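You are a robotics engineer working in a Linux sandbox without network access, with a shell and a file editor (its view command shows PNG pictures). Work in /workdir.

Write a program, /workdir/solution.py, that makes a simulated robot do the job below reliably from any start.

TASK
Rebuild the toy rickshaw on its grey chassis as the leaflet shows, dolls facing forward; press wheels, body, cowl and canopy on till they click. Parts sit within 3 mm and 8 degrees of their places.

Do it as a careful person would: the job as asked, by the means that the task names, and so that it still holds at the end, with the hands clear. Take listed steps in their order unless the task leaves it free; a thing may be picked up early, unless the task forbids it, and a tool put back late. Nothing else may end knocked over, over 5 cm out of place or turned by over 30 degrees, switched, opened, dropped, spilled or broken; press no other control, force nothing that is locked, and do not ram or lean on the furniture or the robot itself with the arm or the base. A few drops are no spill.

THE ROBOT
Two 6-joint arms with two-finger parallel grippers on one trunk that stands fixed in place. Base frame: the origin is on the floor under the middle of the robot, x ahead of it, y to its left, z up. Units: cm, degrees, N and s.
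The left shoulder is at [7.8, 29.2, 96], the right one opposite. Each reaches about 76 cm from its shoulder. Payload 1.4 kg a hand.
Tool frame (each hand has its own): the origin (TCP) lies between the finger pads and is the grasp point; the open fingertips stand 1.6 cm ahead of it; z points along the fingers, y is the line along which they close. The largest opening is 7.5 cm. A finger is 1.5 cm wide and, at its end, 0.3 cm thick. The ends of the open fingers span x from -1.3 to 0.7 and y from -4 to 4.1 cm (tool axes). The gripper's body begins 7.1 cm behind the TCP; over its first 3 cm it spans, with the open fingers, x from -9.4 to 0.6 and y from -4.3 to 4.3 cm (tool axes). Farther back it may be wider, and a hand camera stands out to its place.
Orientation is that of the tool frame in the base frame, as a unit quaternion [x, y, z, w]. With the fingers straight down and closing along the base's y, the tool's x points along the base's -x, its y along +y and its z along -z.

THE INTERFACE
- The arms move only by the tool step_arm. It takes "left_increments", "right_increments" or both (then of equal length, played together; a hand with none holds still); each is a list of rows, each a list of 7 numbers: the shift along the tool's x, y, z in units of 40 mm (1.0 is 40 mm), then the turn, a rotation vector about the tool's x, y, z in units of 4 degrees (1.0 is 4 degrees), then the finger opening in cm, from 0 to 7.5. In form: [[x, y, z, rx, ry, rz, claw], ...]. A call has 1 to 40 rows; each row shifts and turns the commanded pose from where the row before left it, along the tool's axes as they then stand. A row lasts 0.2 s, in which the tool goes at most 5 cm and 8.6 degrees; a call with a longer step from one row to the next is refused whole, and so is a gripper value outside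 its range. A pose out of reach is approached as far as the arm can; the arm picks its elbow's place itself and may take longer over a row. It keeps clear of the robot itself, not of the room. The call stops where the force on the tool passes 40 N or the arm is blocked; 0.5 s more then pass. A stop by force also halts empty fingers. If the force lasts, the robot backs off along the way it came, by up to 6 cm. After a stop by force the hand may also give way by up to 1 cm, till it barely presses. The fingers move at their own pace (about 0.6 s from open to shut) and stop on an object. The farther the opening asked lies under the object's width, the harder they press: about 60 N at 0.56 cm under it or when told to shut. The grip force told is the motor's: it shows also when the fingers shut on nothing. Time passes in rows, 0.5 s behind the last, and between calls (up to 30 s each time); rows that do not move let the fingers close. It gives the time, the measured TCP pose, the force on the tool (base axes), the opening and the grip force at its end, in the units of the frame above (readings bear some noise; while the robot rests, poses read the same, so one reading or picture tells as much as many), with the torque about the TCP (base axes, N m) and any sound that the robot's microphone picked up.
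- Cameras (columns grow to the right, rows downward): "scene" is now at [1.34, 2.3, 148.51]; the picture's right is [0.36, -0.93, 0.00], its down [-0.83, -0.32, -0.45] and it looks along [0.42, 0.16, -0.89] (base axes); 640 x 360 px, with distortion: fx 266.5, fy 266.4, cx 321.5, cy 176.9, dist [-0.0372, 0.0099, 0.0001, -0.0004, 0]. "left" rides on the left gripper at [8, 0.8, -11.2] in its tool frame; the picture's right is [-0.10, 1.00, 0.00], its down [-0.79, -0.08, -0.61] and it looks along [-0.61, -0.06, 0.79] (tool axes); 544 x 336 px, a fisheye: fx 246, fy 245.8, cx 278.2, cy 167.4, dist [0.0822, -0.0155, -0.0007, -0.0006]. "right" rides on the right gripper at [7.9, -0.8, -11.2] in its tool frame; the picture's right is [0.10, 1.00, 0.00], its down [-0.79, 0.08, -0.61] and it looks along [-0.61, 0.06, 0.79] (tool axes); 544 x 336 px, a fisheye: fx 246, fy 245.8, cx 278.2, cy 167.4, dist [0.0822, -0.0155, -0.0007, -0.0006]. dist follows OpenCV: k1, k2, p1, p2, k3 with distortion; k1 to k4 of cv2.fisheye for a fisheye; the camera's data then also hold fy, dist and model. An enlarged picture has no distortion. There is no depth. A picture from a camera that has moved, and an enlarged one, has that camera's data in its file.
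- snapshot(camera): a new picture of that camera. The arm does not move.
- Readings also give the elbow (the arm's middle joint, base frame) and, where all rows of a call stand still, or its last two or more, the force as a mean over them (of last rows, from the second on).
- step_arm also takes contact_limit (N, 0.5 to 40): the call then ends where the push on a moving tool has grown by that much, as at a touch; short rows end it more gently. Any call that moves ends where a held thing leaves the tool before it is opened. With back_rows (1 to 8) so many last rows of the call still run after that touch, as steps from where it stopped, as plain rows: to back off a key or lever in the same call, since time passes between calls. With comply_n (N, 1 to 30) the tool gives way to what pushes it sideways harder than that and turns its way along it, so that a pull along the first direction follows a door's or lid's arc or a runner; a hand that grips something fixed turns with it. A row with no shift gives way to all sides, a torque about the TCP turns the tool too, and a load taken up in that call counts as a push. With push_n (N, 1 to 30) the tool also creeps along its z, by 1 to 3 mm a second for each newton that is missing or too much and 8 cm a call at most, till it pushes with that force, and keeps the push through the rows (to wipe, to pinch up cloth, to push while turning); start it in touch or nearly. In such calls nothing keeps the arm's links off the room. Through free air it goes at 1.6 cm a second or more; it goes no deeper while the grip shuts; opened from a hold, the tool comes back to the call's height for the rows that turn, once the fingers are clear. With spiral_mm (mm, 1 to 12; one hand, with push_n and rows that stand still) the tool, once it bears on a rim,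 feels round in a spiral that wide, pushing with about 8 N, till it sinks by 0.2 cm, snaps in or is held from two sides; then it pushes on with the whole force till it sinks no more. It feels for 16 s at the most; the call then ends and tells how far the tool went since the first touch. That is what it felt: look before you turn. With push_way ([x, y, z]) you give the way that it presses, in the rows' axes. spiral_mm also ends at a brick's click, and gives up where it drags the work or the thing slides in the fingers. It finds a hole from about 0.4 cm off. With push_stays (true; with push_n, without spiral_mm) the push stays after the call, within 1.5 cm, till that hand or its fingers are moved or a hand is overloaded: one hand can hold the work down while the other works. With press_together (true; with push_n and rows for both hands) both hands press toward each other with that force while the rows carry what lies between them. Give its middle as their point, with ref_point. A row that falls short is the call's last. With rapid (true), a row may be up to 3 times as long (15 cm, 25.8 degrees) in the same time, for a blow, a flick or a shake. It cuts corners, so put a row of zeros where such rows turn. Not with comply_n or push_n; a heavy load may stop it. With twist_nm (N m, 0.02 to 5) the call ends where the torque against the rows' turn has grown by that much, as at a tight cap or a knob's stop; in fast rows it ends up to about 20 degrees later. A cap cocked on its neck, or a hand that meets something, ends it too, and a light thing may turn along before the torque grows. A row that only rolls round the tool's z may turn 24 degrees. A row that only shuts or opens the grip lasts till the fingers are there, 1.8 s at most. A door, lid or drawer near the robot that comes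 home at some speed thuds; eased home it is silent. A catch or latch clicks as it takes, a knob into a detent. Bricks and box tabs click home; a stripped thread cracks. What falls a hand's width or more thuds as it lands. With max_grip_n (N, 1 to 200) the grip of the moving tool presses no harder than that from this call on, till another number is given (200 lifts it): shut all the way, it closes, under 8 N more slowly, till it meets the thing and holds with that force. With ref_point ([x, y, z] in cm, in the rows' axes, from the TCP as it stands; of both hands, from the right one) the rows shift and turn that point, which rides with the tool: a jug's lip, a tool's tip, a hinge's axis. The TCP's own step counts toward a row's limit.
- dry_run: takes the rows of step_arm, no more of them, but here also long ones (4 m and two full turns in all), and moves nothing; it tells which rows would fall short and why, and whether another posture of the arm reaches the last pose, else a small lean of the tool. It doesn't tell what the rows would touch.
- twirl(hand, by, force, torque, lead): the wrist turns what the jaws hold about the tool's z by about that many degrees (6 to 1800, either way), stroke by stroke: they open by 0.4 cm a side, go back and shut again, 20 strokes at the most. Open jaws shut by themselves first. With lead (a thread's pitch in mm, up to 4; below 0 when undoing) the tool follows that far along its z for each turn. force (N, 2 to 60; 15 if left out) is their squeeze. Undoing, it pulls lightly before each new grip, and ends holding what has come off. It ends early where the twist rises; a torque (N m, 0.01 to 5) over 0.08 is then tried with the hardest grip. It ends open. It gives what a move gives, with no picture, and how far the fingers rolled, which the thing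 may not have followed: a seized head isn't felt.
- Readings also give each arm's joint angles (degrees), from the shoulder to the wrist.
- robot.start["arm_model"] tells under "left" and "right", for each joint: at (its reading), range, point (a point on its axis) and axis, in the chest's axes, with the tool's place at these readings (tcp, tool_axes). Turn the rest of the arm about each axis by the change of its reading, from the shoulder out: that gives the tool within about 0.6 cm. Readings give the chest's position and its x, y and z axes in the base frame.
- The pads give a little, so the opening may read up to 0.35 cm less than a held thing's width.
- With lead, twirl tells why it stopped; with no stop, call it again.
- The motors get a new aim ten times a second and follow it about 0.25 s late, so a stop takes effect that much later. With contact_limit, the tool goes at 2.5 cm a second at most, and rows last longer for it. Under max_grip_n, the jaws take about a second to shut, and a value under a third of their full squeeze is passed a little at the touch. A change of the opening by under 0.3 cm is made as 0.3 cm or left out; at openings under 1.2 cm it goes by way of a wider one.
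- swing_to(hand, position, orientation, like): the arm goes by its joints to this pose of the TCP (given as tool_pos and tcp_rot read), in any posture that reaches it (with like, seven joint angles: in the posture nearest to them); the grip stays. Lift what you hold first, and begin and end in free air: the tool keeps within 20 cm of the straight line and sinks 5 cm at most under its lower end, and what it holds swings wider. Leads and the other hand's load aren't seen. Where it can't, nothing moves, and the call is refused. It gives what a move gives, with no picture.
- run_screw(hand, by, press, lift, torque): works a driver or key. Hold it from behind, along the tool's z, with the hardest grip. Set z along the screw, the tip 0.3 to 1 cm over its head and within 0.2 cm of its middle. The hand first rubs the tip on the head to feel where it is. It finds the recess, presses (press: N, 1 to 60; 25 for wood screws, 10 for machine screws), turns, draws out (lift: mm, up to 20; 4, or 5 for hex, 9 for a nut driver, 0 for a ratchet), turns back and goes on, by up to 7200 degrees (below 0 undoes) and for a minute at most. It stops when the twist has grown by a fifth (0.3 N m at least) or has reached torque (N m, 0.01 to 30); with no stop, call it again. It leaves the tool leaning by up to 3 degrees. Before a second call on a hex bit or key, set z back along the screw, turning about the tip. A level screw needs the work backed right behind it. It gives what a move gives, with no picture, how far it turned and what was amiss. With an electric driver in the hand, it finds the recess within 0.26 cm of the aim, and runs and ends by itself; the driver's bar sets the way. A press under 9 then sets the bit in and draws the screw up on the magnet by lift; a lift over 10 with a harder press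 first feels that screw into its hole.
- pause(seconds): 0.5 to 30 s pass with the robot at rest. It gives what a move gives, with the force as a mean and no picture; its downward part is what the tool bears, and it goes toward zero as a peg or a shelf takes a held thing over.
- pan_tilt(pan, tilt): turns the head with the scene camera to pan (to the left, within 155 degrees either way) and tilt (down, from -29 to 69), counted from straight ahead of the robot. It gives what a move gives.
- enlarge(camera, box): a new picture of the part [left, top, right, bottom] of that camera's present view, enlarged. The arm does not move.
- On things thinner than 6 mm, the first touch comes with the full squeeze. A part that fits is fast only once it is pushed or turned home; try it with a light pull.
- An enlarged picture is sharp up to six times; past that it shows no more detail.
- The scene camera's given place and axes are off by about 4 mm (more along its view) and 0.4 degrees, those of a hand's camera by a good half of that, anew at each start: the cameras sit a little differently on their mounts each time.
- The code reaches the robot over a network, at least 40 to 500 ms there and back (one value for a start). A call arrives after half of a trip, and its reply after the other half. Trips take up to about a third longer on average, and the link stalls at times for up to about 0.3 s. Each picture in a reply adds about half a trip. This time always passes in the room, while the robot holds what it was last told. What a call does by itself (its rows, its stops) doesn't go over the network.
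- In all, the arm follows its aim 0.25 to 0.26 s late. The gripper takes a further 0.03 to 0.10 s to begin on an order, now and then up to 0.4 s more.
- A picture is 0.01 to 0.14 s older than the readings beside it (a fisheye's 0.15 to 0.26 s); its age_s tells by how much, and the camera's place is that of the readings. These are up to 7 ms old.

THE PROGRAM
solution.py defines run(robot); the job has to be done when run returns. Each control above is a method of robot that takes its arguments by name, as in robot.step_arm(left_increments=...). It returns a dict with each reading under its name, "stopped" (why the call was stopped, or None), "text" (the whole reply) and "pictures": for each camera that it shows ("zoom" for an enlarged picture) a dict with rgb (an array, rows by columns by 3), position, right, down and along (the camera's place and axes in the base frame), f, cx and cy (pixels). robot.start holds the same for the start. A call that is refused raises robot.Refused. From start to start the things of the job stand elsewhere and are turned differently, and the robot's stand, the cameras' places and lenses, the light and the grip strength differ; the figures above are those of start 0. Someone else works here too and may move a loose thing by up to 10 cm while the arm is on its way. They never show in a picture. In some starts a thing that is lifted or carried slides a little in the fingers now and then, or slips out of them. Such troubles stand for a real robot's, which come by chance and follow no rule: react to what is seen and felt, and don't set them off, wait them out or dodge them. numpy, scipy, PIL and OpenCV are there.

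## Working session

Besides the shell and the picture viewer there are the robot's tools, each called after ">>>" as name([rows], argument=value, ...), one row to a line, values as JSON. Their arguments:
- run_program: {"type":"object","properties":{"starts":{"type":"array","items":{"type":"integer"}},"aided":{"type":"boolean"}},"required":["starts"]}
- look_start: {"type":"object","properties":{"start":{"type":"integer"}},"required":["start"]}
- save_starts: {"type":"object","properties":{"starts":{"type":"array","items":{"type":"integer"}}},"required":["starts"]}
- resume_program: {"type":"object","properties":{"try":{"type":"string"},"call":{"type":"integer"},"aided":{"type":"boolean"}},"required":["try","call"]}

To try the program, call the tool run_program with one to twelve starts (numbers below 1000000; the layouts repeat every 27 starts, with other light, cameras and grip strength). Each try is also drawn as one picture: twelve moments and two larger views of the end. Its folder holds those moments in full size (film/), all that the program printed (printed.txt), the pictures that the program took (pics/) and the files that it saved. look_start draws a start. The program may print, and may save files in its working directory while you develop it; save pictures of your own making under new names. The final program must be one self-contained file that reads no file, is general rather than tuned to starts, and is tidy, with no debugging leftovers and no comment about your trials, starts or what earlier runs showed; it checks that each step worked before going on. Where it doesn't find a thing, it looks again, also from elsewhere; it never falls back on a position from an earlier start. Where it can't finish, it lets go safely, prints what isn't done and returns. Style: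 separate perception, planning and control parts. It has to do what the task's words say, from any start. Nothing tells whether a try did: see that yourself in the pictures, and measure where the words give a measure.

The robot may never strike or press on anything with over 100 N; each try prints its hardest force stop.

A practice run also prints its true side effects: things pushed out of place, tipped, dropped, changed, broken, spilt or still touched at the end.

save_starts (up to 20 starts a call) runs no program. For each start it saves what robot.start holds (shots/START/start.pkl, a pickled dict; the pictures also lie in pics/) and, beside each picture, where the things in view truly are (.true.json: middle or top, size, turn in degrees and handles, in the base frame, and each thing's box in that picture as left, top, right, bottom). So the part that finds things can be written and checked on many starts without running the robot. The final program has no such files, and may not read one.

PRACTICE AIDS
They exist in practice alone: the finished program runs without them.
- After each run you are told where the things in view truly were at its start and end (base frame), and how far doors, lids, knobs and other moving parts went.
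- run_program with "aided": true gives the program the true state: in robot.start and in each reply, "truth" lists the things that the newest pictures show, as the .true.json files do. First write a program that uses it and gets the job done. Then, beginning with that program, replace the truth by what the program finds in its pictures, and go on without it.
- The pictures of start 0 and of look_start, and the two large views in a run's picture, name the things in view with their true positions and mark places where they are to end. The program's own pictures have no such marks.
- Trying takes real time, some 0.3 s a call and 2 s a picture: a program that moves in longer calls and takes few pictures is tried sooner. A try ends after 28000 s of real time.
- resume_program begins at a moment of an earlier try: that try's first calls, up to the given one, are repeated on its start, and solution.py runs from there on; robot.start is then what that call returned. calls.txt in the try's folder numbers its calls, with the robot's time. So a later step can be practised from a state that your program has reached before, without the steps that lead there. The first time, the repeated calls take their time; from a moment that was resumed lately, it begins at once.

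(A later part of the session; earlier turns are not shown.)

```bash
cd /workdir; cat src/vision.py src/belief.py
```

```text
import functools
import cv2
import numpy as np
from scipy.ndimage import gaussian_filter1d, grey_dilation, maximum_filter1d
from geo import *
from shapes import *


def tones(rgb):
    """Lightness and two colour differences, on a scale that shadows change little."""
    r, g, b = np.moveaxis(np.log(np.asarray(rgb, np.float32) + 40), -1, 0)
    return np.stack([(r + g + b) / 3, (r - g) * 0.9, (b - g) * 0.9], -1)


class Picture:
    """A camera picture with its lens; `pose` is the camera's place as the robot reads it."""

    def __init__(self, data):
        self.rgb = data["rgb"]
        self.pose = pose(data["position"], orthonormal(np.array([data["right"], data["down"], data["along"]]).T))
        self.focal = np.array([data["f"], data.get("fy", data["f"])])
        self.centre = np.array([data["cx"], data["cy"]])
        self.fisheye = np.asarray(data["dist"]) if data.get("model") == "fisheye" else None
        self.size = np.array(self.rgb.shape[1::-1])
        self.tones, self.blurs = tones(cv2.GaussianBlur(self.rgb.astype(np.float32), (0, 0), 0.6)), {}

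    def _bend(self, angle):
        return angle * (1 + sum(k * angle ** (2 * i + 2) for i, k in enumerate(self.fisheye)))

    def pixels(self, points):
        """Pixels of points given in the camera's frame."""
        if self.fisheye is None:
            return points[..., :2] / np.maximum(points[..., 2:], 1e-3) * self.focal + self.centre
        out = np.linalg.norm(points[..., :2], axis=-1, keepdims=True) + 1e-9
        angle = np.minimum(np.arctan2(out, points[..., 2:]), 1.7)
        return points[..., :2] / out * self._bend(angle) * self.focal + self.centre

    def rays(self, pixels):
        """Unit rays, in the camera's frame, through pixels."""
        flat = (np.asarray(pixels, float) - self.centre) / self.focal
        if self.fisheye is None:
            return unit(np.concatenate([flat, np.ones_like(flat[..., :1])], -1))
        bent = np.linalg.norm(flat, axis=-1, keepdims=True) + 1e-9
        angles = np.linspace(0, 1.6, 400)
        angle = np.interp(bent, self._bend(angles), angles)
        return np.concatenate([flat / bent * np.sin(angle), np.cos(angle)], -1)

    def blurred(self, pixels):
        level = int(round(2 * np.log2(max(pixels, 0.5))))
        if level not in self.blurs:
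            self.blurs[level] = cv2.GaussianBlur(self.tones, (0, 0), 2 ** (level / 2))
        return self.blurs[level]

    def inside(self, pixels, margin=2):
        return np.all((pixels > margin) & (pixels < self.size - 1 - margin), -1)

    def sample(self, pixels, image=None):
        pixels = pixels.astype(np.float32)
        return cv2.remap(self.tones if image is None else image, pixels[..., 0], pixels[..., 1], cv2.INTER_LINEAR,
                         borderMode=cv2.BORDER_REPLICATE)


def first_hits(placed, rays):
    """Depth and colour of what each ray from the camera meets; `placed` holds (shape, pose in the camera)."""
    depth, colour = np.full(len(rays), np.inf), np.tile(np.array(COLOURS["table"], float), (len(rays), 1))
    for shape, t in placed:
        hit, solid = shape.cast(inv(t)[:3, 3], rays @ t[:3, :3])
        nearer = hit < depth
        depth[nearer], colour[nearer] = hit[nearer], shape.colours[solid[nearer]]
    return depth, colour


CLEAR_EDGE = 0.45  # the rating from which an edge counts in full


class Outline:
    """The edges of a shape that a picture should show, and how well the picture shows an edge beside each."""

    def __init__(self, picture, shape, t, others=(), most=420):
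        point = apply(t, shape.point)
        ray = unit(point)
        local = ray @ t[:3, :3]
        facing_a, facing_b = -np.sum(shape.face_a * local, 1), -np.sum(shape.face_b * local, 1)
        rim = facing_a * facing_b < 0
        index = np.flatnonzero(rim | (shape.sharp & (facing_a > 0) & (facing_b > 0)))
        across = np.cross(shape.tangent[index], local[index])
        weight = np.linalg.norm(across, axis=1) * shape.length[index] * shape.trust[index]
        across = unit(across)
        across *= np.where(np.sum(across * (shape.face_a + shape.face_b)[index], 1) < 0, -1, 1)[:, None]
        normal = across @ t[:3, :3].T
        point = point[index] + normal * shape.radius[index, None]
        keep = np.flatnonzero(picture.inside(picture.pixels(point), 4) & (point[:, 2] > 1) & (weight > 0.01))
        if len(keep) > 2 * most:
            weight *= len(keep) / (2 * most)
            keep = keep[np.linspace(0, len(keep) - 1, 2 * most).astype(int)]
        index, point, normal, weight = index[keep], point[keep], normal[keep], weight[keep]
        distance = np.linalg.norm(point, axis=1)
        rays = unit(np.vstack([point + 0.045 * normal, point - 0.045 * normal]))
        depth, colour = first_hits([(shape, t), *others], rays)
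        depth = depth.reshape(2, -1) - distance
        contrast = -np.diff(tones(colour).reshape(2, -1, 3), axis=0)[0]
        distinct = np.linalg.norm(contrast, axis=1) > 0.25
        rim = rim[index]
        seen = (depth[0] > np.where(rim, -0.03, -0.25)) & (depth[1] > -0.45) & (depth[1] < 0.45)
        seen &= distinct | ~rim | (depth[0] > 0.15)
        glancing = rim & shape.sharp[index] & (np.maximum(facing_a, facing_b)[index] < 0.25)
        weight *= np.where(distinct, 1.0, 0.3) * np.where(glancing, 0.4, 1.0)
        self.index, self.weight, self.distinct, self.rim = index[seen], weight[seen], distinct[seen], rim[seen]
        self.point, self.normal, self.contrast = point[seen], normal[seen], contrast[seen]
        self.local_point, self.local_normal = apply(inv(t), self.point), self.normal @ t[:3, :3]
        self.slopes = np.hstack([self.local_normal, np.cross(self.local_point, self.local_normal) * [1, 1, shape.alike > 0]])
        self.picture = picture
        self.pixel = picture.pixels(self.point)
        tangent = unit(picture.pixels(self.point + 0.01 * np.cross(self.normal, unit(self.point))) - self.pixel)
        outward = (picture.pixels(self.point + 0.01 * self.normal) - self.pixel) / 0.01
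        outward -= tangent * np.sum(outward * tangent, 1, keepdims=True)
        self.scale = np.linalg.norm(outward, axis=1)
        self.tangent, self.outward = tangent, unit(outward)

    def __len__(self):
        return len(self.index)

    def doubt(self, covariance):
        """By how many cm the outline may be off if the pose has this covariance."""
        return np.sqrt(np.average(np.sum(self.slopes @ covariance * self.slopes, 1), weights=self.weight))

    def search(self, span):
        """Rates each step, up to `span` pixels to both sides of each point, as a place for its edge."""
        self.span = span = int(np.ceil(span)) + 3
        steps = np.arange(-span, span + 1)
        line = self.pixel[:, None] + steps[:, None] * self.outward[:, None]
        width = np.clip(0.07 * np.median(self.scale), 1.0, 3.0)
        strips = [self.picture.sample(line + s * width * self.tangent[:, None]) for s in (-1, 0, 1)]
        slope = gaussian_filter1d(sum(strips) / 3, 0.9, axis=1, order=1, mode="nearest")
        plain = np.linalg.norm(slope, axis=2)
        signed = np.einsum("nsc,nc->ns", slope, unit(self.contrast))
        doubt = np.interp(np.linalg.norm(self.contrast, axis=1), [0.25, 0.5, 0.9], [1.0, 0.7, 0.25])
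        strength = np.maximum(signed, doubt[:, None] * plain)
        askew = np.linalg.norm(strips[2] - strips[0], axis=2) / (2 * width)
        clear = np.maximum(strength - 0.8 * askew - 0.004, 0)
        full = 0.012 + 0.03 * np.sum(self.contrast ** 2, 1, keepdims=True)
        peak = strength >= maximum_filter1d(strength, 3, axis=1)
        self.rating = np.where(peak & self.picture.inside(line, 1), clear / (clear + full), 0)
        self.rating[:, [0, -1]] = 0
        bend = np.minimum(np.roll(strength, 1, 1) + np.roll(strength, -1, 1) - 2 * strength, -1e-9)
        self.place = steps + np.clip((np.roll(strength, 1, 1) - np.roll(strength, -1, 1)) / (2 * bend), -0.5, 0.5)
        return self

    def offsets(self, t):
        """How many pixels outward each edge point lies if the shape stands at `t`."""
        moved = apply(t, self.local_point)
        return np.sum((self.picture.pixels(moved) - self.pixel) * self.outward, 1)

    def match(self, offsets, slack):
        """For each point, the way in pixels to its likeliest edge, and that edge's merit."""
        gap = self.place - offsets[:, None]
        merit = self.rating ** 2 * np.exp(-0.5 * (gap / slack) ** 2)
        best = merit.argmax(1)[:, None]
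        return np.take_along_axis(gap, best, 1)[:, 0], np.take_along_axis(merit, best, 1)[:, 0]

    def likeness(self, poses, slack):
        """For each pose, how well the colours `slack` cm within and beyond the outline differ as they should."""
        chosen = np.flatnonzero(self.distinct)
        chosen = chosen[::1 + len(chosen) // 70]
        points = self.local_point[chosen] + np.multiply.outer((slack, -slack), self.local_normal[chosen])
        pixels = self.picture.pixels(apply(poses.astype(np.float32), points.reshape(-1, 3).astype(np.float32)))
        beyond, within = np.split(self.picture.sample(pixels, self.picture.blurred(0.4 * slack * np.median(self.scale))), 2, 1)
        contrast, weight = self.contrast[chosen], self.weight[chosen]
        found = np.einsum("mnc,nc->mn", beyond - within, unit(contrast).astype(np.float32))
        return found / (np.abs(found) + 0.3 * norm(contrast)) @ weight / (weight.sum() + 1e-9)

    def agreement(self, t=None):
        """The share of the outline that has an edge right on it."""
        gap = self.place - (0 if t is None else self.offsets(t)[:, None])
        slack = np.maximum(1.2, 0.04 * self.scale)[:, None]
        found = np.max(np.minimum(self.rating / CLEAR_EDGE, 1) * (np.abs(gap) < slack), 1)
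        return float(self.weight @ found / (self.weight.sum() + 1e-9))


SCATTER = np.vstack([np.zeros(6), np.random.default_rng(0).normal(size=(1999, 6))])


def scan(outline, shape, guess, covariance, count):
    """Tries ever nearer poses about a guess; gives the one whose colours look most like the picture, and how like."""
    middle = pose(shape.middle)
    root = np.linalg.cholesky(adjoint(inv(middle)) @ covariance @ adjoint(inv(middle)).T + 1e-10 * np.eye(6))
    best = np.zeros((1, 6))
    for slack, width, share in ((0.3, 1.4, 1), (0.2, 0.45, 3), (0.12, 0.15, 5)):
        tries = np.resize(best, (count // share, 6)) + width * SCATTER[:count // share]
        twists = tries @ root.T
        poses = guess @ middle @ pose(twists[:, :3], rot(twists[:, 3:])) @ inv(middle)
        merit = outline.likeness(poses, slack) - 0.004 * np.sum(tries ** 2, 1)
        best = tries[np.argsort(-merit)[:6]]
    return poses[merit.argmax()], merit.max()


def alignments(outline, covariance):
    """A few small and unlike twists of a shape that bring much of its outline onto edges of the picture."""
    doubt, scale = outline.doubt(covariance), np.median(outline.scale)
    root = np.linalg.cholesky(covariance + 1e-10 * np.eye(6)) * min(1, 0.3 / doubt)
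    outline.search(np.clip(3.2 * doubt, 0.15, 1) * scale)
    slopes = (outline.slopes * outline.scale[:, None] @ root).astype(np.float32)
    weight, steps = outline.weight / outline.weight.sum(), outline.rating.shape[1]
    best = np.zeros((1, 6))
    for slack, width, count, kept in ((0.09, 1.3, 2000, 8), (0.06, 0.35, 1000, 8), (0.04, 0.12, 660, 3)):
        reach = max(1, slack * scale)
        bell = -0.5 * (np.arange(-int(2.5 * reach), int(2.5 * reach) + 1) / reach) ** 2
        found = np.exp(grey_dilation(np.log(np.minimum(outline.rating / CLEAR_EDGE, 1) + 1e-9), structure=bell[None]))
        found[:, [0, -1]] = 0
        tries = np.resize(best, (count, 6)) + width * SCATTER[:count]
        offsets = tries.astype(np.float32) @ slopes.T
        places = np.clip((offsets + outline.span + 0.5).astype(np.int32), 0, steps - 1) + steps * np.arange(len(found))
        merit = found.ravel()[places] @ weight - 0.004 * np.sum(tries ** 2, 1)
        order, chosen = np.argsort(-merit)[:300], []
        while len(order) and len(chosen) < kept:
            chosen.append(order[0])
            order = order[(offsets[order] - offsets[order[0]]) ** 2 @ weight > (0.07 * scale) ** 2]
        best = tries[chosen]
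    return best[merit[chosen] > merit.max() - 0.08] @ root.T


class Fit:
    """The pose near `start` that suits both a shape's edges in a picture and a guess with its covariance."""

    def __init__(self, picture, shape, guess, covariance, others, start, slack):
        self.picture, self.shape, self.guess, self.others = picture, shape, guess, others
        self.pose, self.information, self.stiffness = start, np.zeros((6, 6)), np.linalg.inv(covariance)
        for slack in np.geomspace(slack, 0.042, 2 + (slack > 0.13)):
            self._settle(slack)

    def _settle(self, slack):
        outline = Outline(self.picture, self.shape, self.pose, self.others)
        self.extent, self.agreement = outline.weight.sum(), 0.0
        if len(outline) < 6:
            return
        scale = np.median(outline.scale)
        outline.search(max(3.0, 2.5 * slack * scale))
        slopes = np.column_stack([outline.slopes, outline.rim]) * outline.scale[:, None]
        swelling = 0.0
        for narrowing in (1.0, 0.8, 0.6, 0.5, 0.4):
            reach = max(0.9, narrowing * slack * scale)
            gap, merit = outline.match(outline.offsets(self.pose) + swelling * slopes[:, 6], reach)
            weight = merit * outline.weight / (0.3 + (0.012 * scale) ** 2 + 0.1 * reach ** 2)
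            normal, pull = (slopes.T * weight) @ slopes, slopes.T @ (weight * gap)
            firmness = 1 / (0.012 ** 2 + (0.3 / scale) ** 2)
            normal[6, 6] += firmness
            pull[6] -= firmness * swelling
            self.information = normal[:6, :6] - np.outer(normal[6, :6], normal[6, :6]) / normal[6, 6]
            normal[:6, :6] += self.stiffness
            pull[:6] -= self.stiffness @ self.twist
            step = np.linalg.solve(normal, pull)
            self.pose, swelling = self.pose @ twist_pose(step[:6]), swelling + step[6]
        self.agreement = outline.agreement(self.pose)

    @property
    def twist(self):
        return pose_twist(inv(self.guess) @ self.pose)

    @property
    def surprise(self):
        """How many standard deviations the fit lies from the guess."""
        return float(np.sqrt(self.twist @ self.stiffness @ self.twist))

    @property
    def merit(self):
        return self.agreement - 0.004 * self.surprise ** 2


def best_fit(picture, shape, guess, covariance, others):
    """The best of the fits that begin at the guess, where the colours point, and where nearby edges do."""
    fit = functools.partial(Fit, picture, shape, guess, covariance, others)
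    outline = Outline(picture, shape, guess, others, 130)
    doubt = outline.doubt(covariance) if len(outline) > 5 else 0
    slack = np.clip(2 * doubt, 0.1, 0.22)
    fits = [fit(guess, slack)]

    def best():
        return max((each for each in fits if each.extent >= 0.7 * fits[0].extent), key=lambda each: each.merit)

    if fits[0].agreement < 0.9 and doubt > 0.1 and outline.distinct.sum() > 8:
        fits.append(fit(scan(outline, shape, guess, covariance, 2000 if doubt > 0.25 else 600)[0], slack))
    if best().agreement < 0.9 and doubt > 0.03:
        near = best().pose if doubt > 0.3 else guess
        outline = Outline(picture, shape, near, others, 130)
        if len(outline) > 5:
            fits += [fit(near @ twist_pose(twist), 0.1) for twist in alignments(outline, covariance)]
    return best()
import numpy as np
from geo import *
from vision import *


class Belief:
    """One Gaussian over the errors of the arms, the cameras and the things: an extended Kalman filter."""

    def __init__(self):
        self.nodes, self.covariance = [], np.zeros((0, 0))

    def enrol(self, node, covariance):
        start, size = len(self.covariance), len(covariance)
        self.covariance = np.pad(self.covariance, (0, size))
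        self.covariance[start:, start:] = covariance
        self.nodes.append(node)
        return slice(start, start + size)

    def slope(self, a, b):
        """How the pose of `b` as seen from `a` (None: the room) changes with the errors, in the axes of `b`."""
        return b.slope() if a is None else b.slope() - adjoint(inv(b.pose) @ a.pose) @ a.slope()

    def doubt(self, a, b):
        slope = self.slope(a, b)
        return slope @ self.covariance @ slope.T

    def _correct(self, a, b, at, target, noise, information):
        """Moves frame `at` on `b` toward `target` in `a`, as far as the covariances and `noise` let it."""
        total = np.zeros(len(self.covariance))
        for _ in range(3):
            slope = adjoint(inv(at)) @ self.slope(a, b)
            shared = self.covariance @ slope.T
            prior = slope @ shared + noise
            miss = pose_twist(inv(b.pose @ at) @ (target if a is None else a.pose @ target))
            step = shared @ np.linalg.solve(prior, miss + slope @ total) - total
            for node in self.nodes:
                node.nudge(step[node.span])
            total += step
        weight = np.linalg.inv(prior) if information is None else np.linalg.solve(np.eye(6) + information @ prior,
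                                                                                  information)
        self.covariance -= shared @ weight @ shared.T
        self.covariance = (self.covariance + self.covariance.T) / 2

    def tell(self, a, b, expected, cm, degrees, at=np.eye(4)):
        """Takes in that frame `at` on `b` lies at `expected` in `a`, within these spreads."""
        self._correct(a, b, at, expected, spread(cm, degrees), None)

    def absorb(self, camera, thing, fit):
        self._correct(camera, thing, np.eye(4), fit.pose, FIT_NOISE, fit.information)


FIT_NOISE = spread(0.012, 0.2)


class Frame:
    """A pose that is fixed to a parent (None: the room) and known only within some spread."""

    def __init__(self, belief, parent, local, cm, degrees):
        self.belief, self.parent, self.local = belief, parent, local
        self.span = belief.enrol(self, spread(cm, degrees))

    @property
    def pose(self):
        return self.local if self.parent is None else self.parent.pose @ self.local

    def slope(self):
        slope = np.zeros((6, len(self.belief.covariance)))
        if self.parent is not None:
            slope = adjoint(inv(self.local)) @ self.parent.slope()
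        slope[:, self.span] += np.eye(6)
        return slope

    def nudge(self, step):
        self.local = self.local @ twist_pose(step)

    def attach(self, parent):
        """From now on it moves with `parent`."""
        change = np.eye(len(self.belief.covariance))
        change[self.span] = self.belief.slope(parent, self)
        self.belief.covariance = change @ self.belief.covariance @ change.T
        self.parent, self.local = parent, self.pose if parent is None else inv(parent.pose) @ self.pose

    def loosen(self, covariance):
        """It may have moved by so much."""
        self.belief.covariance[self.span, self.span] += covariance

    def place(self, parent, local, covariance):
        """Forgets what was known and starts from a new guess."""
        self.belief.covariance[self.span] = self.belief.covariance[:, self.span] = 0
        self.parent, self.local = parent, local
        self.loosen(covariance)


class Wrist:
    """The true pose of a tool. It differs from the read one by each joint's offset, its give under the arm's weight
    and its play, by the first joint's backlash, and by a wobble. Play and wobble are forgotten as the arm moves on."""

    OFFSET, GIVE, PLAY = [1.5, 1.5, 1.5, 2, 2, 3], [0, 0.1, 0.1, 0.4, 0.4, 0.4], [0.05, 0.03, 0.03, 0.06, 0.1, 0.1]
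    VARIANCE = np.r_[np.radians([*OFFSET, *GIVE, *PLAY]) ** 2, np.diag(spread(0.2, 0.5))]
    BACKLASH = 0.12

    def __init__(self, belief, chain, read, joints):
        self.belief, self.chain, self.read, self.joints = belief, chain, read, joints
        self.errors, self.lag = np.zeros(24), 0.0
        self.span = belief.enrol(self, np.diag(self.VARIANCE))
        self.nudge(0)

    def _true_joints(self, joints, errors, lag):
        give = errors[6:12] * self.chain.weight_torques(joints)
        return joints + np.degrees(errors[:6] + give + errors[12:18]) + lag * np.eye(6)[0]

    def _error(self, joints, errors, lag):
        return inv(self.chain.pose(joints)) @ self.chain.pose(self._true_joints(joints, errors, lag)) @ twist_pose(errors[18:])

    def nudge(self, step):
        self.errors = self.errors + step
        self.true_joints = self._true_joints(self.joints, self.errors, self.lag)
        self.pose = self.read @ self._error(self.joints, self.errors, self.lag)

    def slope(self):
        tool, points, axes = self.chain.forward(self.true_joints)
        turns = np.hstack([np.cross(axes, tool[:3, 3] - points) @ tool[:3, :3], axes @ tool[:3, :3]]).T
        slope = np.zeros((6, len(self.belief.covariance)))
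        slope[:, self.span] = np.hstack([turns, turns * self.chain.weight_torques(self.joints), turns, np.eye(6)])
        return slope

    def _kept(self, read, joints):
        """The shares of the errors that are left after a move to these readings."""
        way = np.linalg.norm(read[:3, 3] - self.read[:3, 3]) / 30 + angle_between(read, self.read) / 60
        play = np.exp(-np.abs(joints - self.joints) / 0.25 - min(0.3, 10 * way))
        return np.r_[np.ones(12), play, np.full(6, np.exp(-(way / 0.7) ** 2 - 0.03 * way - 0.0003))]

    def as_read(self, goal):
        """What the motors will read when the tool truly stands at `goal`."""
        now, then = self.chain.inverse(np.array([self.pose, goal]))
        lag = np.clip(self.lag - 4 * (then - now)[0], -self.BACKLASH, self.BACKLASH)
        left = self.errors * self._kept(goal @ inv(self.pose) @ self.read, self.joints + then - now)
        return goal @ inv(self._error(2 * then - self._true_joints(then, left, lag), left, lag))

    def moved_to(self, read, joints, passed=()):
        """Takes in new readings, and the poses that the motors have passed on the way to them."""
        swings = self.chain.inverse(np.array([self.read, *passed, read]))[:, 0]
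        behind = swings - swings[-1]
        last = np.r_[behind[0], behind[np.abs(behind) > 3 * self.BACKLASH]][-1]
        kept, covariance = self._kept(read, joints), self.belief.covariance
        self.read, self.joints, self.lag = read, joints, np.clip(self.lag + last, -self.BACKLASH, self.BACKLASH)
        covariance[self.span] *= kept[:, None]
        covariance[:, self.span] *= kept
        covariance[self.span, self.span] += np.diag((1 - kept ** 2) * self.VARIANCE)
        self.nudge(self.errors * (kept - 1))

    def loosen(self, covariance):
        """A load may have bent the arm by so much more than its motors tell."""
        wobble = slice(self.span.stop - 6, self.span.stop)
        self.belief.covariance[wobble, wobble] += covariance
```

```bash
cd /workdir; cat src/rig.py src/eyes.py src/scout.py
```

```text
import itertools
import numpy as np
from geo import *
from kin import *
from belief import *
from parts import *
from plan import moved


class Trouble(Exception):
    """A step did not go as it should."""


class Thing(Frame):
    """Something with a shape that lies on the table, sits on another thing or is in a hand."""

    def __init__(self, rig, name, shape):
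        super().__init__(rig.belief, None, np.eye(4), 0, 0)
        self.rig, self.name, self.shape = rig, name, shape
        self.found, self.failures = False, []
        rig.things.append(self)

    @property
    def middle(self):
        return apply(self.pose, self.shape.middle)

    @property
    def holder(self):
        """The hand that carries it, if any."""
        if isinstance(self.parent, Thing):
            return self.parent.holder
        return next((hand for hand in self.rig.hands if hand.tool is self.parent), None)

    @property
    def members(self):
        """The thing and all that sits on it."""
        return [self, *(m for thing in self.rig.things if thing.parent is self and thing.found for m in thing.members)]

    def upright_frame(self):
        """A frame at its middle with the room's axes, in its own frame."""
        return inv(self.pose) @ pose(self.middle)

    def play(self, cm, degrees):
        """The covariance of a slide by about so much, between the pads or on what it stands on."""
        if isinstance(self.parent, Wrist):
            return spread((cm, cm / 5, cm), (degrees / 4, degrees, degrees / 4), inv(self.local))
        return spread((cm, cm, cm / 4), (degrees / 4, degrees / 4, degrees), self.upright_frame())

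    def free_spin(self):
        """The turn of a round thing about its axis that lines its x-z plane up with how it lies or is held."""
        if not self.shape.round or not (self.holder or abs(self.pose[2, 2]) < 0.7):
            return np.eye(4)
        return turn("z", heading(self.local[1]) - 90 if self.holder else heading(self.pose[2]))

    def misses(self, hand, grasps):
        """What it costs that grasps like these have failed before."""
        return sum((4.0 * (who is hand) * ((angle_between(grasps, failed) < 20) & (norm((grasps - failed)[:, :3, 3]) < 1.2))
                    for who, failed in self.failures), np.zeros(len(grasps)))


class Hand:
    """One arm with its gripper and camera. Poses given to it are true poses, as far as the belief knows them."""

    def __init__(self, rig, side):
        self.rig, self.side, start = rig, side, rig.reply
        self.chain, self.lens = Chain(start, side), Picture(start["pictures"][side])
        self.tool = Wrist(rig.belief, self.chain, *self.reading())
        self.mount = inv(self.tool.read) @ self.lens.pose
        self.camera = Frame(rig.belief, self.tool, self.mount, 0.25, 0.3)
        self.aim, self.claw, self.gripped = self.tool.read, min(7.5, self.width), 0.0
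        self.tool.shape = gripper(round(self.width, 2))

    def reading(self):
        reply = self.rig.reply
        read = pose(reply[self.side + "_tool_pos"], Rotation.from_quat(reply[self.side + "_tcp_rot"]).as_matrix())
        return read, np.array(reply[self.side + "_joint angles"])[JOINTS]

    @property
    def width(self):
        return self.rig.reply[self.side + "_width"]

    @property
    def force(self):
        return np.array(self.rig.reply[self.side + "_contact_force"])

    @property
    def joints(self):
        """The true joint angles."""
        return self.tool.true_joints

    @property
    def load(self):
        return next((thing for thing in self.rig.things if thing.parent is self.tool), None)

    def load_spheres(self):
        if self.load is None:
            return None
        return np.vstack([moved(inv(self.tool.pose) @ member.pose, member.shape.skin) for member in self.load.members])

    def solve(self, goal):
        """The true joint angles of a pose, and how far the motors are from their ends there."""
        joints = self.chain.inverse(goal)
        return joints, self.chain.leeway(joints - np.degrees(self.tool.errors[:6]))

    def steps(self, poses, cm=4.0, degrees=8.0):
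        """Steps that lead through poses by no more than so much each."""
        way = [self.tool.read, *map(self.tool.as_read, poses)]
        marks = np.cumsum([0] + [max(norm((b - a)[:3, 3]) / cm, angle_between(a, b) / degrees, 1e-6)
                                 for a, b in zip(way, way[1:])])
        stops = np.interp(np.linspace(0, marks[-1], int(np.ceil(marks[-1])) + 1), marks, np.arange(len(way)))
        legs = np.minimum(stops.astype(int), len(way) - 2)
        way = [blend(way[leg], way[leg + 1], stop - leg) for leg, stop in zip(legs, stops)]
        return [pose_twist(inv(a) @ b) for a, b in zip(way, way[1:])]

    def steps_to_aim(self, aim, cm=1.0):
        """Steps that bring the commanded pose to `aim`, wherever the tool is."""
        count = int(max(norm((aim - self.aim)[:3, 3]) / cm, angle_between(aim, self.aim) / 6)) + 1
        way = [blend(self.aim, aim, s) for s in np.linspace(0, 1, count + 1)]
        return [pose_twist(inv(a) @ b) for a, b in zip(way, way[1:])]

    def move(self, *poses, cm=4.0, degrees=8.0, still=0, **options):
        return self.rig.drive({self: self.steps(poses, cm, degrees)}, still, **options)

    def miss(self, goal):
        return apart(goal, self.tool.pose)

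    def creep(self, goal, within, tries=4):
        """Moves up to a pose till the readings say that the tool is there; tells whether nothing was in the way."""
        free = self.force
        for _ in range(tries):
            if self.miss(goal) < within:
                break
            slack = inv(self.tool.read) @ self.aim
            stopped = self.move(goal, cm=1, degrees=4, still=2, contact_limit=8)
            if stopped or abs(self.force - free)[2] > 3.2 or norm(self.force - free) > 7:
                self.rig.drive({self: self.steps_to_aim(self.tool.read @ slack)})
                return False
        return self.miss(goal) < 0.3

    def grip(self, width):
        self.claw = min(width, 7.5)
        self.rig.drive({self: []}, 1)

    def picture(self, point=None, radius=None):
        """A picture taken at rest: the whole view, or what lies within `radius` of a point, enlarged."""
        for pauses in range(4):
            if pauses:
                self.rig.call("pause", seconds=0.5)
            picture, before = self._shoot(point, radius), self.tool.read
            self.tool.moved_to(picture.pose @ inv(self.mount), self.tool.joints)
            if apart(before, self.tool.read) < 0.075 and angle_between(before, self.tool.read) < 0.25:
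                break
        return picture

    def _shoot(self, point, radius):
        if point is None:
            return Picture(self.rig.call("snapshot", camera=self.side)["pictures"][self.side])
        local = apply(inv(self.camera.pose), point)
        half = np.clip(1.05 * self.lens.focal[0] * np.arctan(radius / norm(local)), 45, 167)
        middle = np.clip(self.lens.pixels(local), half, self.lens.size - half)
        box = [int(v) for v in (*(middle - half), *(middle + half))]
        return Picture(self.rig.call("enlarge", camera=self.side, box=box)["pictures"]["zoom"])


class Rig:
    """The robot, and what is believed about it and the things."""

    def __init__(self, robot):
        self.robot, self.reply, self.belief, self.things = robot, robot.start, Belief(), []
        self.hands = [Hand(self, side) for side in ("left", "right")]
        self.table = Frame(self.belief, None, shift(z=USUAL_TABLE_HEIGHT), (0, 0, 1.5), 0)
        self.site, self.clicks, self.disturbed = None, 0, False

    def other(self, hand):
        return self.hands[hand is self.hands[0]]

    @property
    def level(self):
        return self.table.pose[2, 3]

    @property
    def scenery(self):
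        return [*(thing for thing in self.things if thing.found), *(hand.tool for hand in self.hands)]

    def call(self, control, ways=(), **arguments):
        """Uses a control and takes in its readings; `ways` are the hands with the poses that they are to pass."""
        try:
            reply = getattr(self.robot, control)(**arguments)
        except self.robot.Refused as refusal:
            raise Trouble(f"{control} was refused: {refusal}")
        self.reply = {**self.reply, **reply, "stopped": reply.get("stopped") or "out of reach" in reply["text"]}
        self.clicks += any(sound in str(reply.get("heard")) for sound in ("snap", "click"))
        for hand in self.hands if "left_tool_pos" in reply else ():
            hand.tool.moved_to(*hand.reading(), () if self.reply["stopped"] else dict(ways).get(hand, ()))
            hand.tool.shape = gripper(round(hand.width, 2))
        return self.reply

    def drive(self, moves, still=0, **options):
        """Plays the steps of one hand or of both together, then some still rows. Tells why it stopped, if it did."""
        count, stopped = max(map(len, moves.values())) + still, None
        moves = {hand: np.vstack([*steps, np.zeros((count - len(steps), 6))]) for hand, steps in moves.items()}
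        for start in range(0, count, 40):
            rows, shifts = {}, {}
            for hand, steps in moves.items():
                steps = steps[start:start + 40]
                rows[hand.side + "_increments"] = [[*row, float(hand.claw)] for row in (steps / ROW_UNITS).tolist()]
                shifts[hand] = np.array(list(itertools.accumulate(map(twist_pose, steps), np.matmul)))
            ways = [(hand, hand.tool.read @ shifts[hand]) for hand in moves]
            stopped = self.call("step_arm", ways, **rows, **options)["stopped"]
            for hand in moves:
                hand.aim = hand.tool.read if stopped else hand.aim @ shifts[hand][-1]
            self._mind_loads(moves, stopped)
            if stopped:
                break
        return stopped

    def _mind_loads(self, moving, stopped):
        """Notes what has slipped out of a hand."""
        for hand in self.hands:
            thing = hand.load
            left = hand in moving and len(moving) == 1 and "left the tool" in str(stopped)
            if thing and hand.claw == 0 and (left or hand.width < max(hand.gripped - 0.9, hand.gripped / 2)):
                thing.attach(self.table)
                thing.found = False
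                raise Trouble(f"the {thing.name} slipped out of the {hand.side} hand")


USUAL_TABLE_HEIGHT = 74.0
ROW_UNITS = np.repeat([4, np.radians(4)], 3)
import numpy as np
from geo import *
from rig import *
from plan import *


class Eyes:
    """Measures things in the hands' pictures and tells the belief."""

    def __init__(self, rig):
        self.rig = rig

    def others(self, hand, thing):
        view = inv(hand.camera.pose)
        return [(other.shape, view @ other.pose) for other in self.rig.scenery if other is not thing]

    def fit(self, picture, hand, thing, extra=0, start=None):
        doubt = self.rig.belief.doubt(hand.camera, thing) + FIT_NOISE + extra
        problem = picture, thing.shape, inv(hand.camera.pose) @ thing.pose, doubt, self.others(hand, thing)
        return best_fit(*problem) if start is None else Fit(*problem, start, 0.06)

    def take_in(self, picture, hand, thing):
        """Fits a thing where it is believed to be; one that is free to shift, also a little beside that.
        Tells whether it was seen there; None if it should be hidden."""
        fit = first = self.fit(picture, hand, thing)
        if fit.extent < 1.5:
            return None
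        free = isinstance(thing, Thing) and not isinstance(thing.parent, Thing)
        leeway, least = (0.25, 4), 0.55
        for wider in ((0.25, 4), (0.9, 12)) if free else ():
            if fit.agreement < 0.85:
                second = self.fit(picture, hand, thing, self.shifts(hand, thing, *wider)[2])
                if second.extent > 0.7 * first.extent and second.agreement > fit.agreement + 0.1 + 0.7 / second.extent:
                    fit, leeway, least = second, wider, 0.68
        if fit.agreement < least or fit.extent < 1.5:
            return False
        if free and (fit is not first or fit.surprise > 3.5):
            fit = self.allow_for(fit, hand, thing, leeway)
        self.rig.belief.absorb(hand.camera, thing, fit)
        return True

    @staticmethod
    def shifts(hand, thing, cm, degrees):
        """The covariances of a slide of the thing and of a sway of the hand, and what both do to the view."""
        slide, sway = thing.play(cm, degrees), spread(cm / 3, degrees / 6) * (thing.holder is not hand)
        lever = adjoint(inv(thing.pose) @ hand.tool.pose)
        return slide, sway, slide + lever @ sway @ lever.T

    def allow_for(self, fit, hand, thing, leeway):
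        """Loosens the belief just enough to explain a fit, and fits anew from there."""
        slide, sway, both = self.shifts(hand, thing, *leeway)
        doubt = self.rig.belief.doubt(hand.camera, thing) + FIT_NOISE
        share = next((s for s in 0.5 ** np.arange(7, 0, -1) if fit.twist @ np.linalg.solve(doubt + s * both, fit.twist) < 8), 1)
        thing.loosen(share * slide)
        hand.tool.loosen(share * sway)
        return self.fit(fit.picture, hand, thing, start=fit.pose)

    def measure(self, hand, things, point=None, radius=None):
        """Takes an enlarged picture about the first thing, or a point, and tells which things were seen in it."""
        point = things[0].middle if point is None else point
        picture = hand.picture(point, radius or things[0].shape.reach + 1.5)
        return [self.take_in(picture, hand, thing) for thing in things]

    def know_fingers(self, hand):
        """Finds how the camera sits on the hand."""
        return self.measure(hand, [hand.tool], apply(hand.tool.pose, (0, 0, -0.5)), 6.5)[0]
from steps import *


class Scout:
    def __init__(self, rig, eyes, worker):
        self.rig, self.eyes, self.worker = rig, eyes, worker
```

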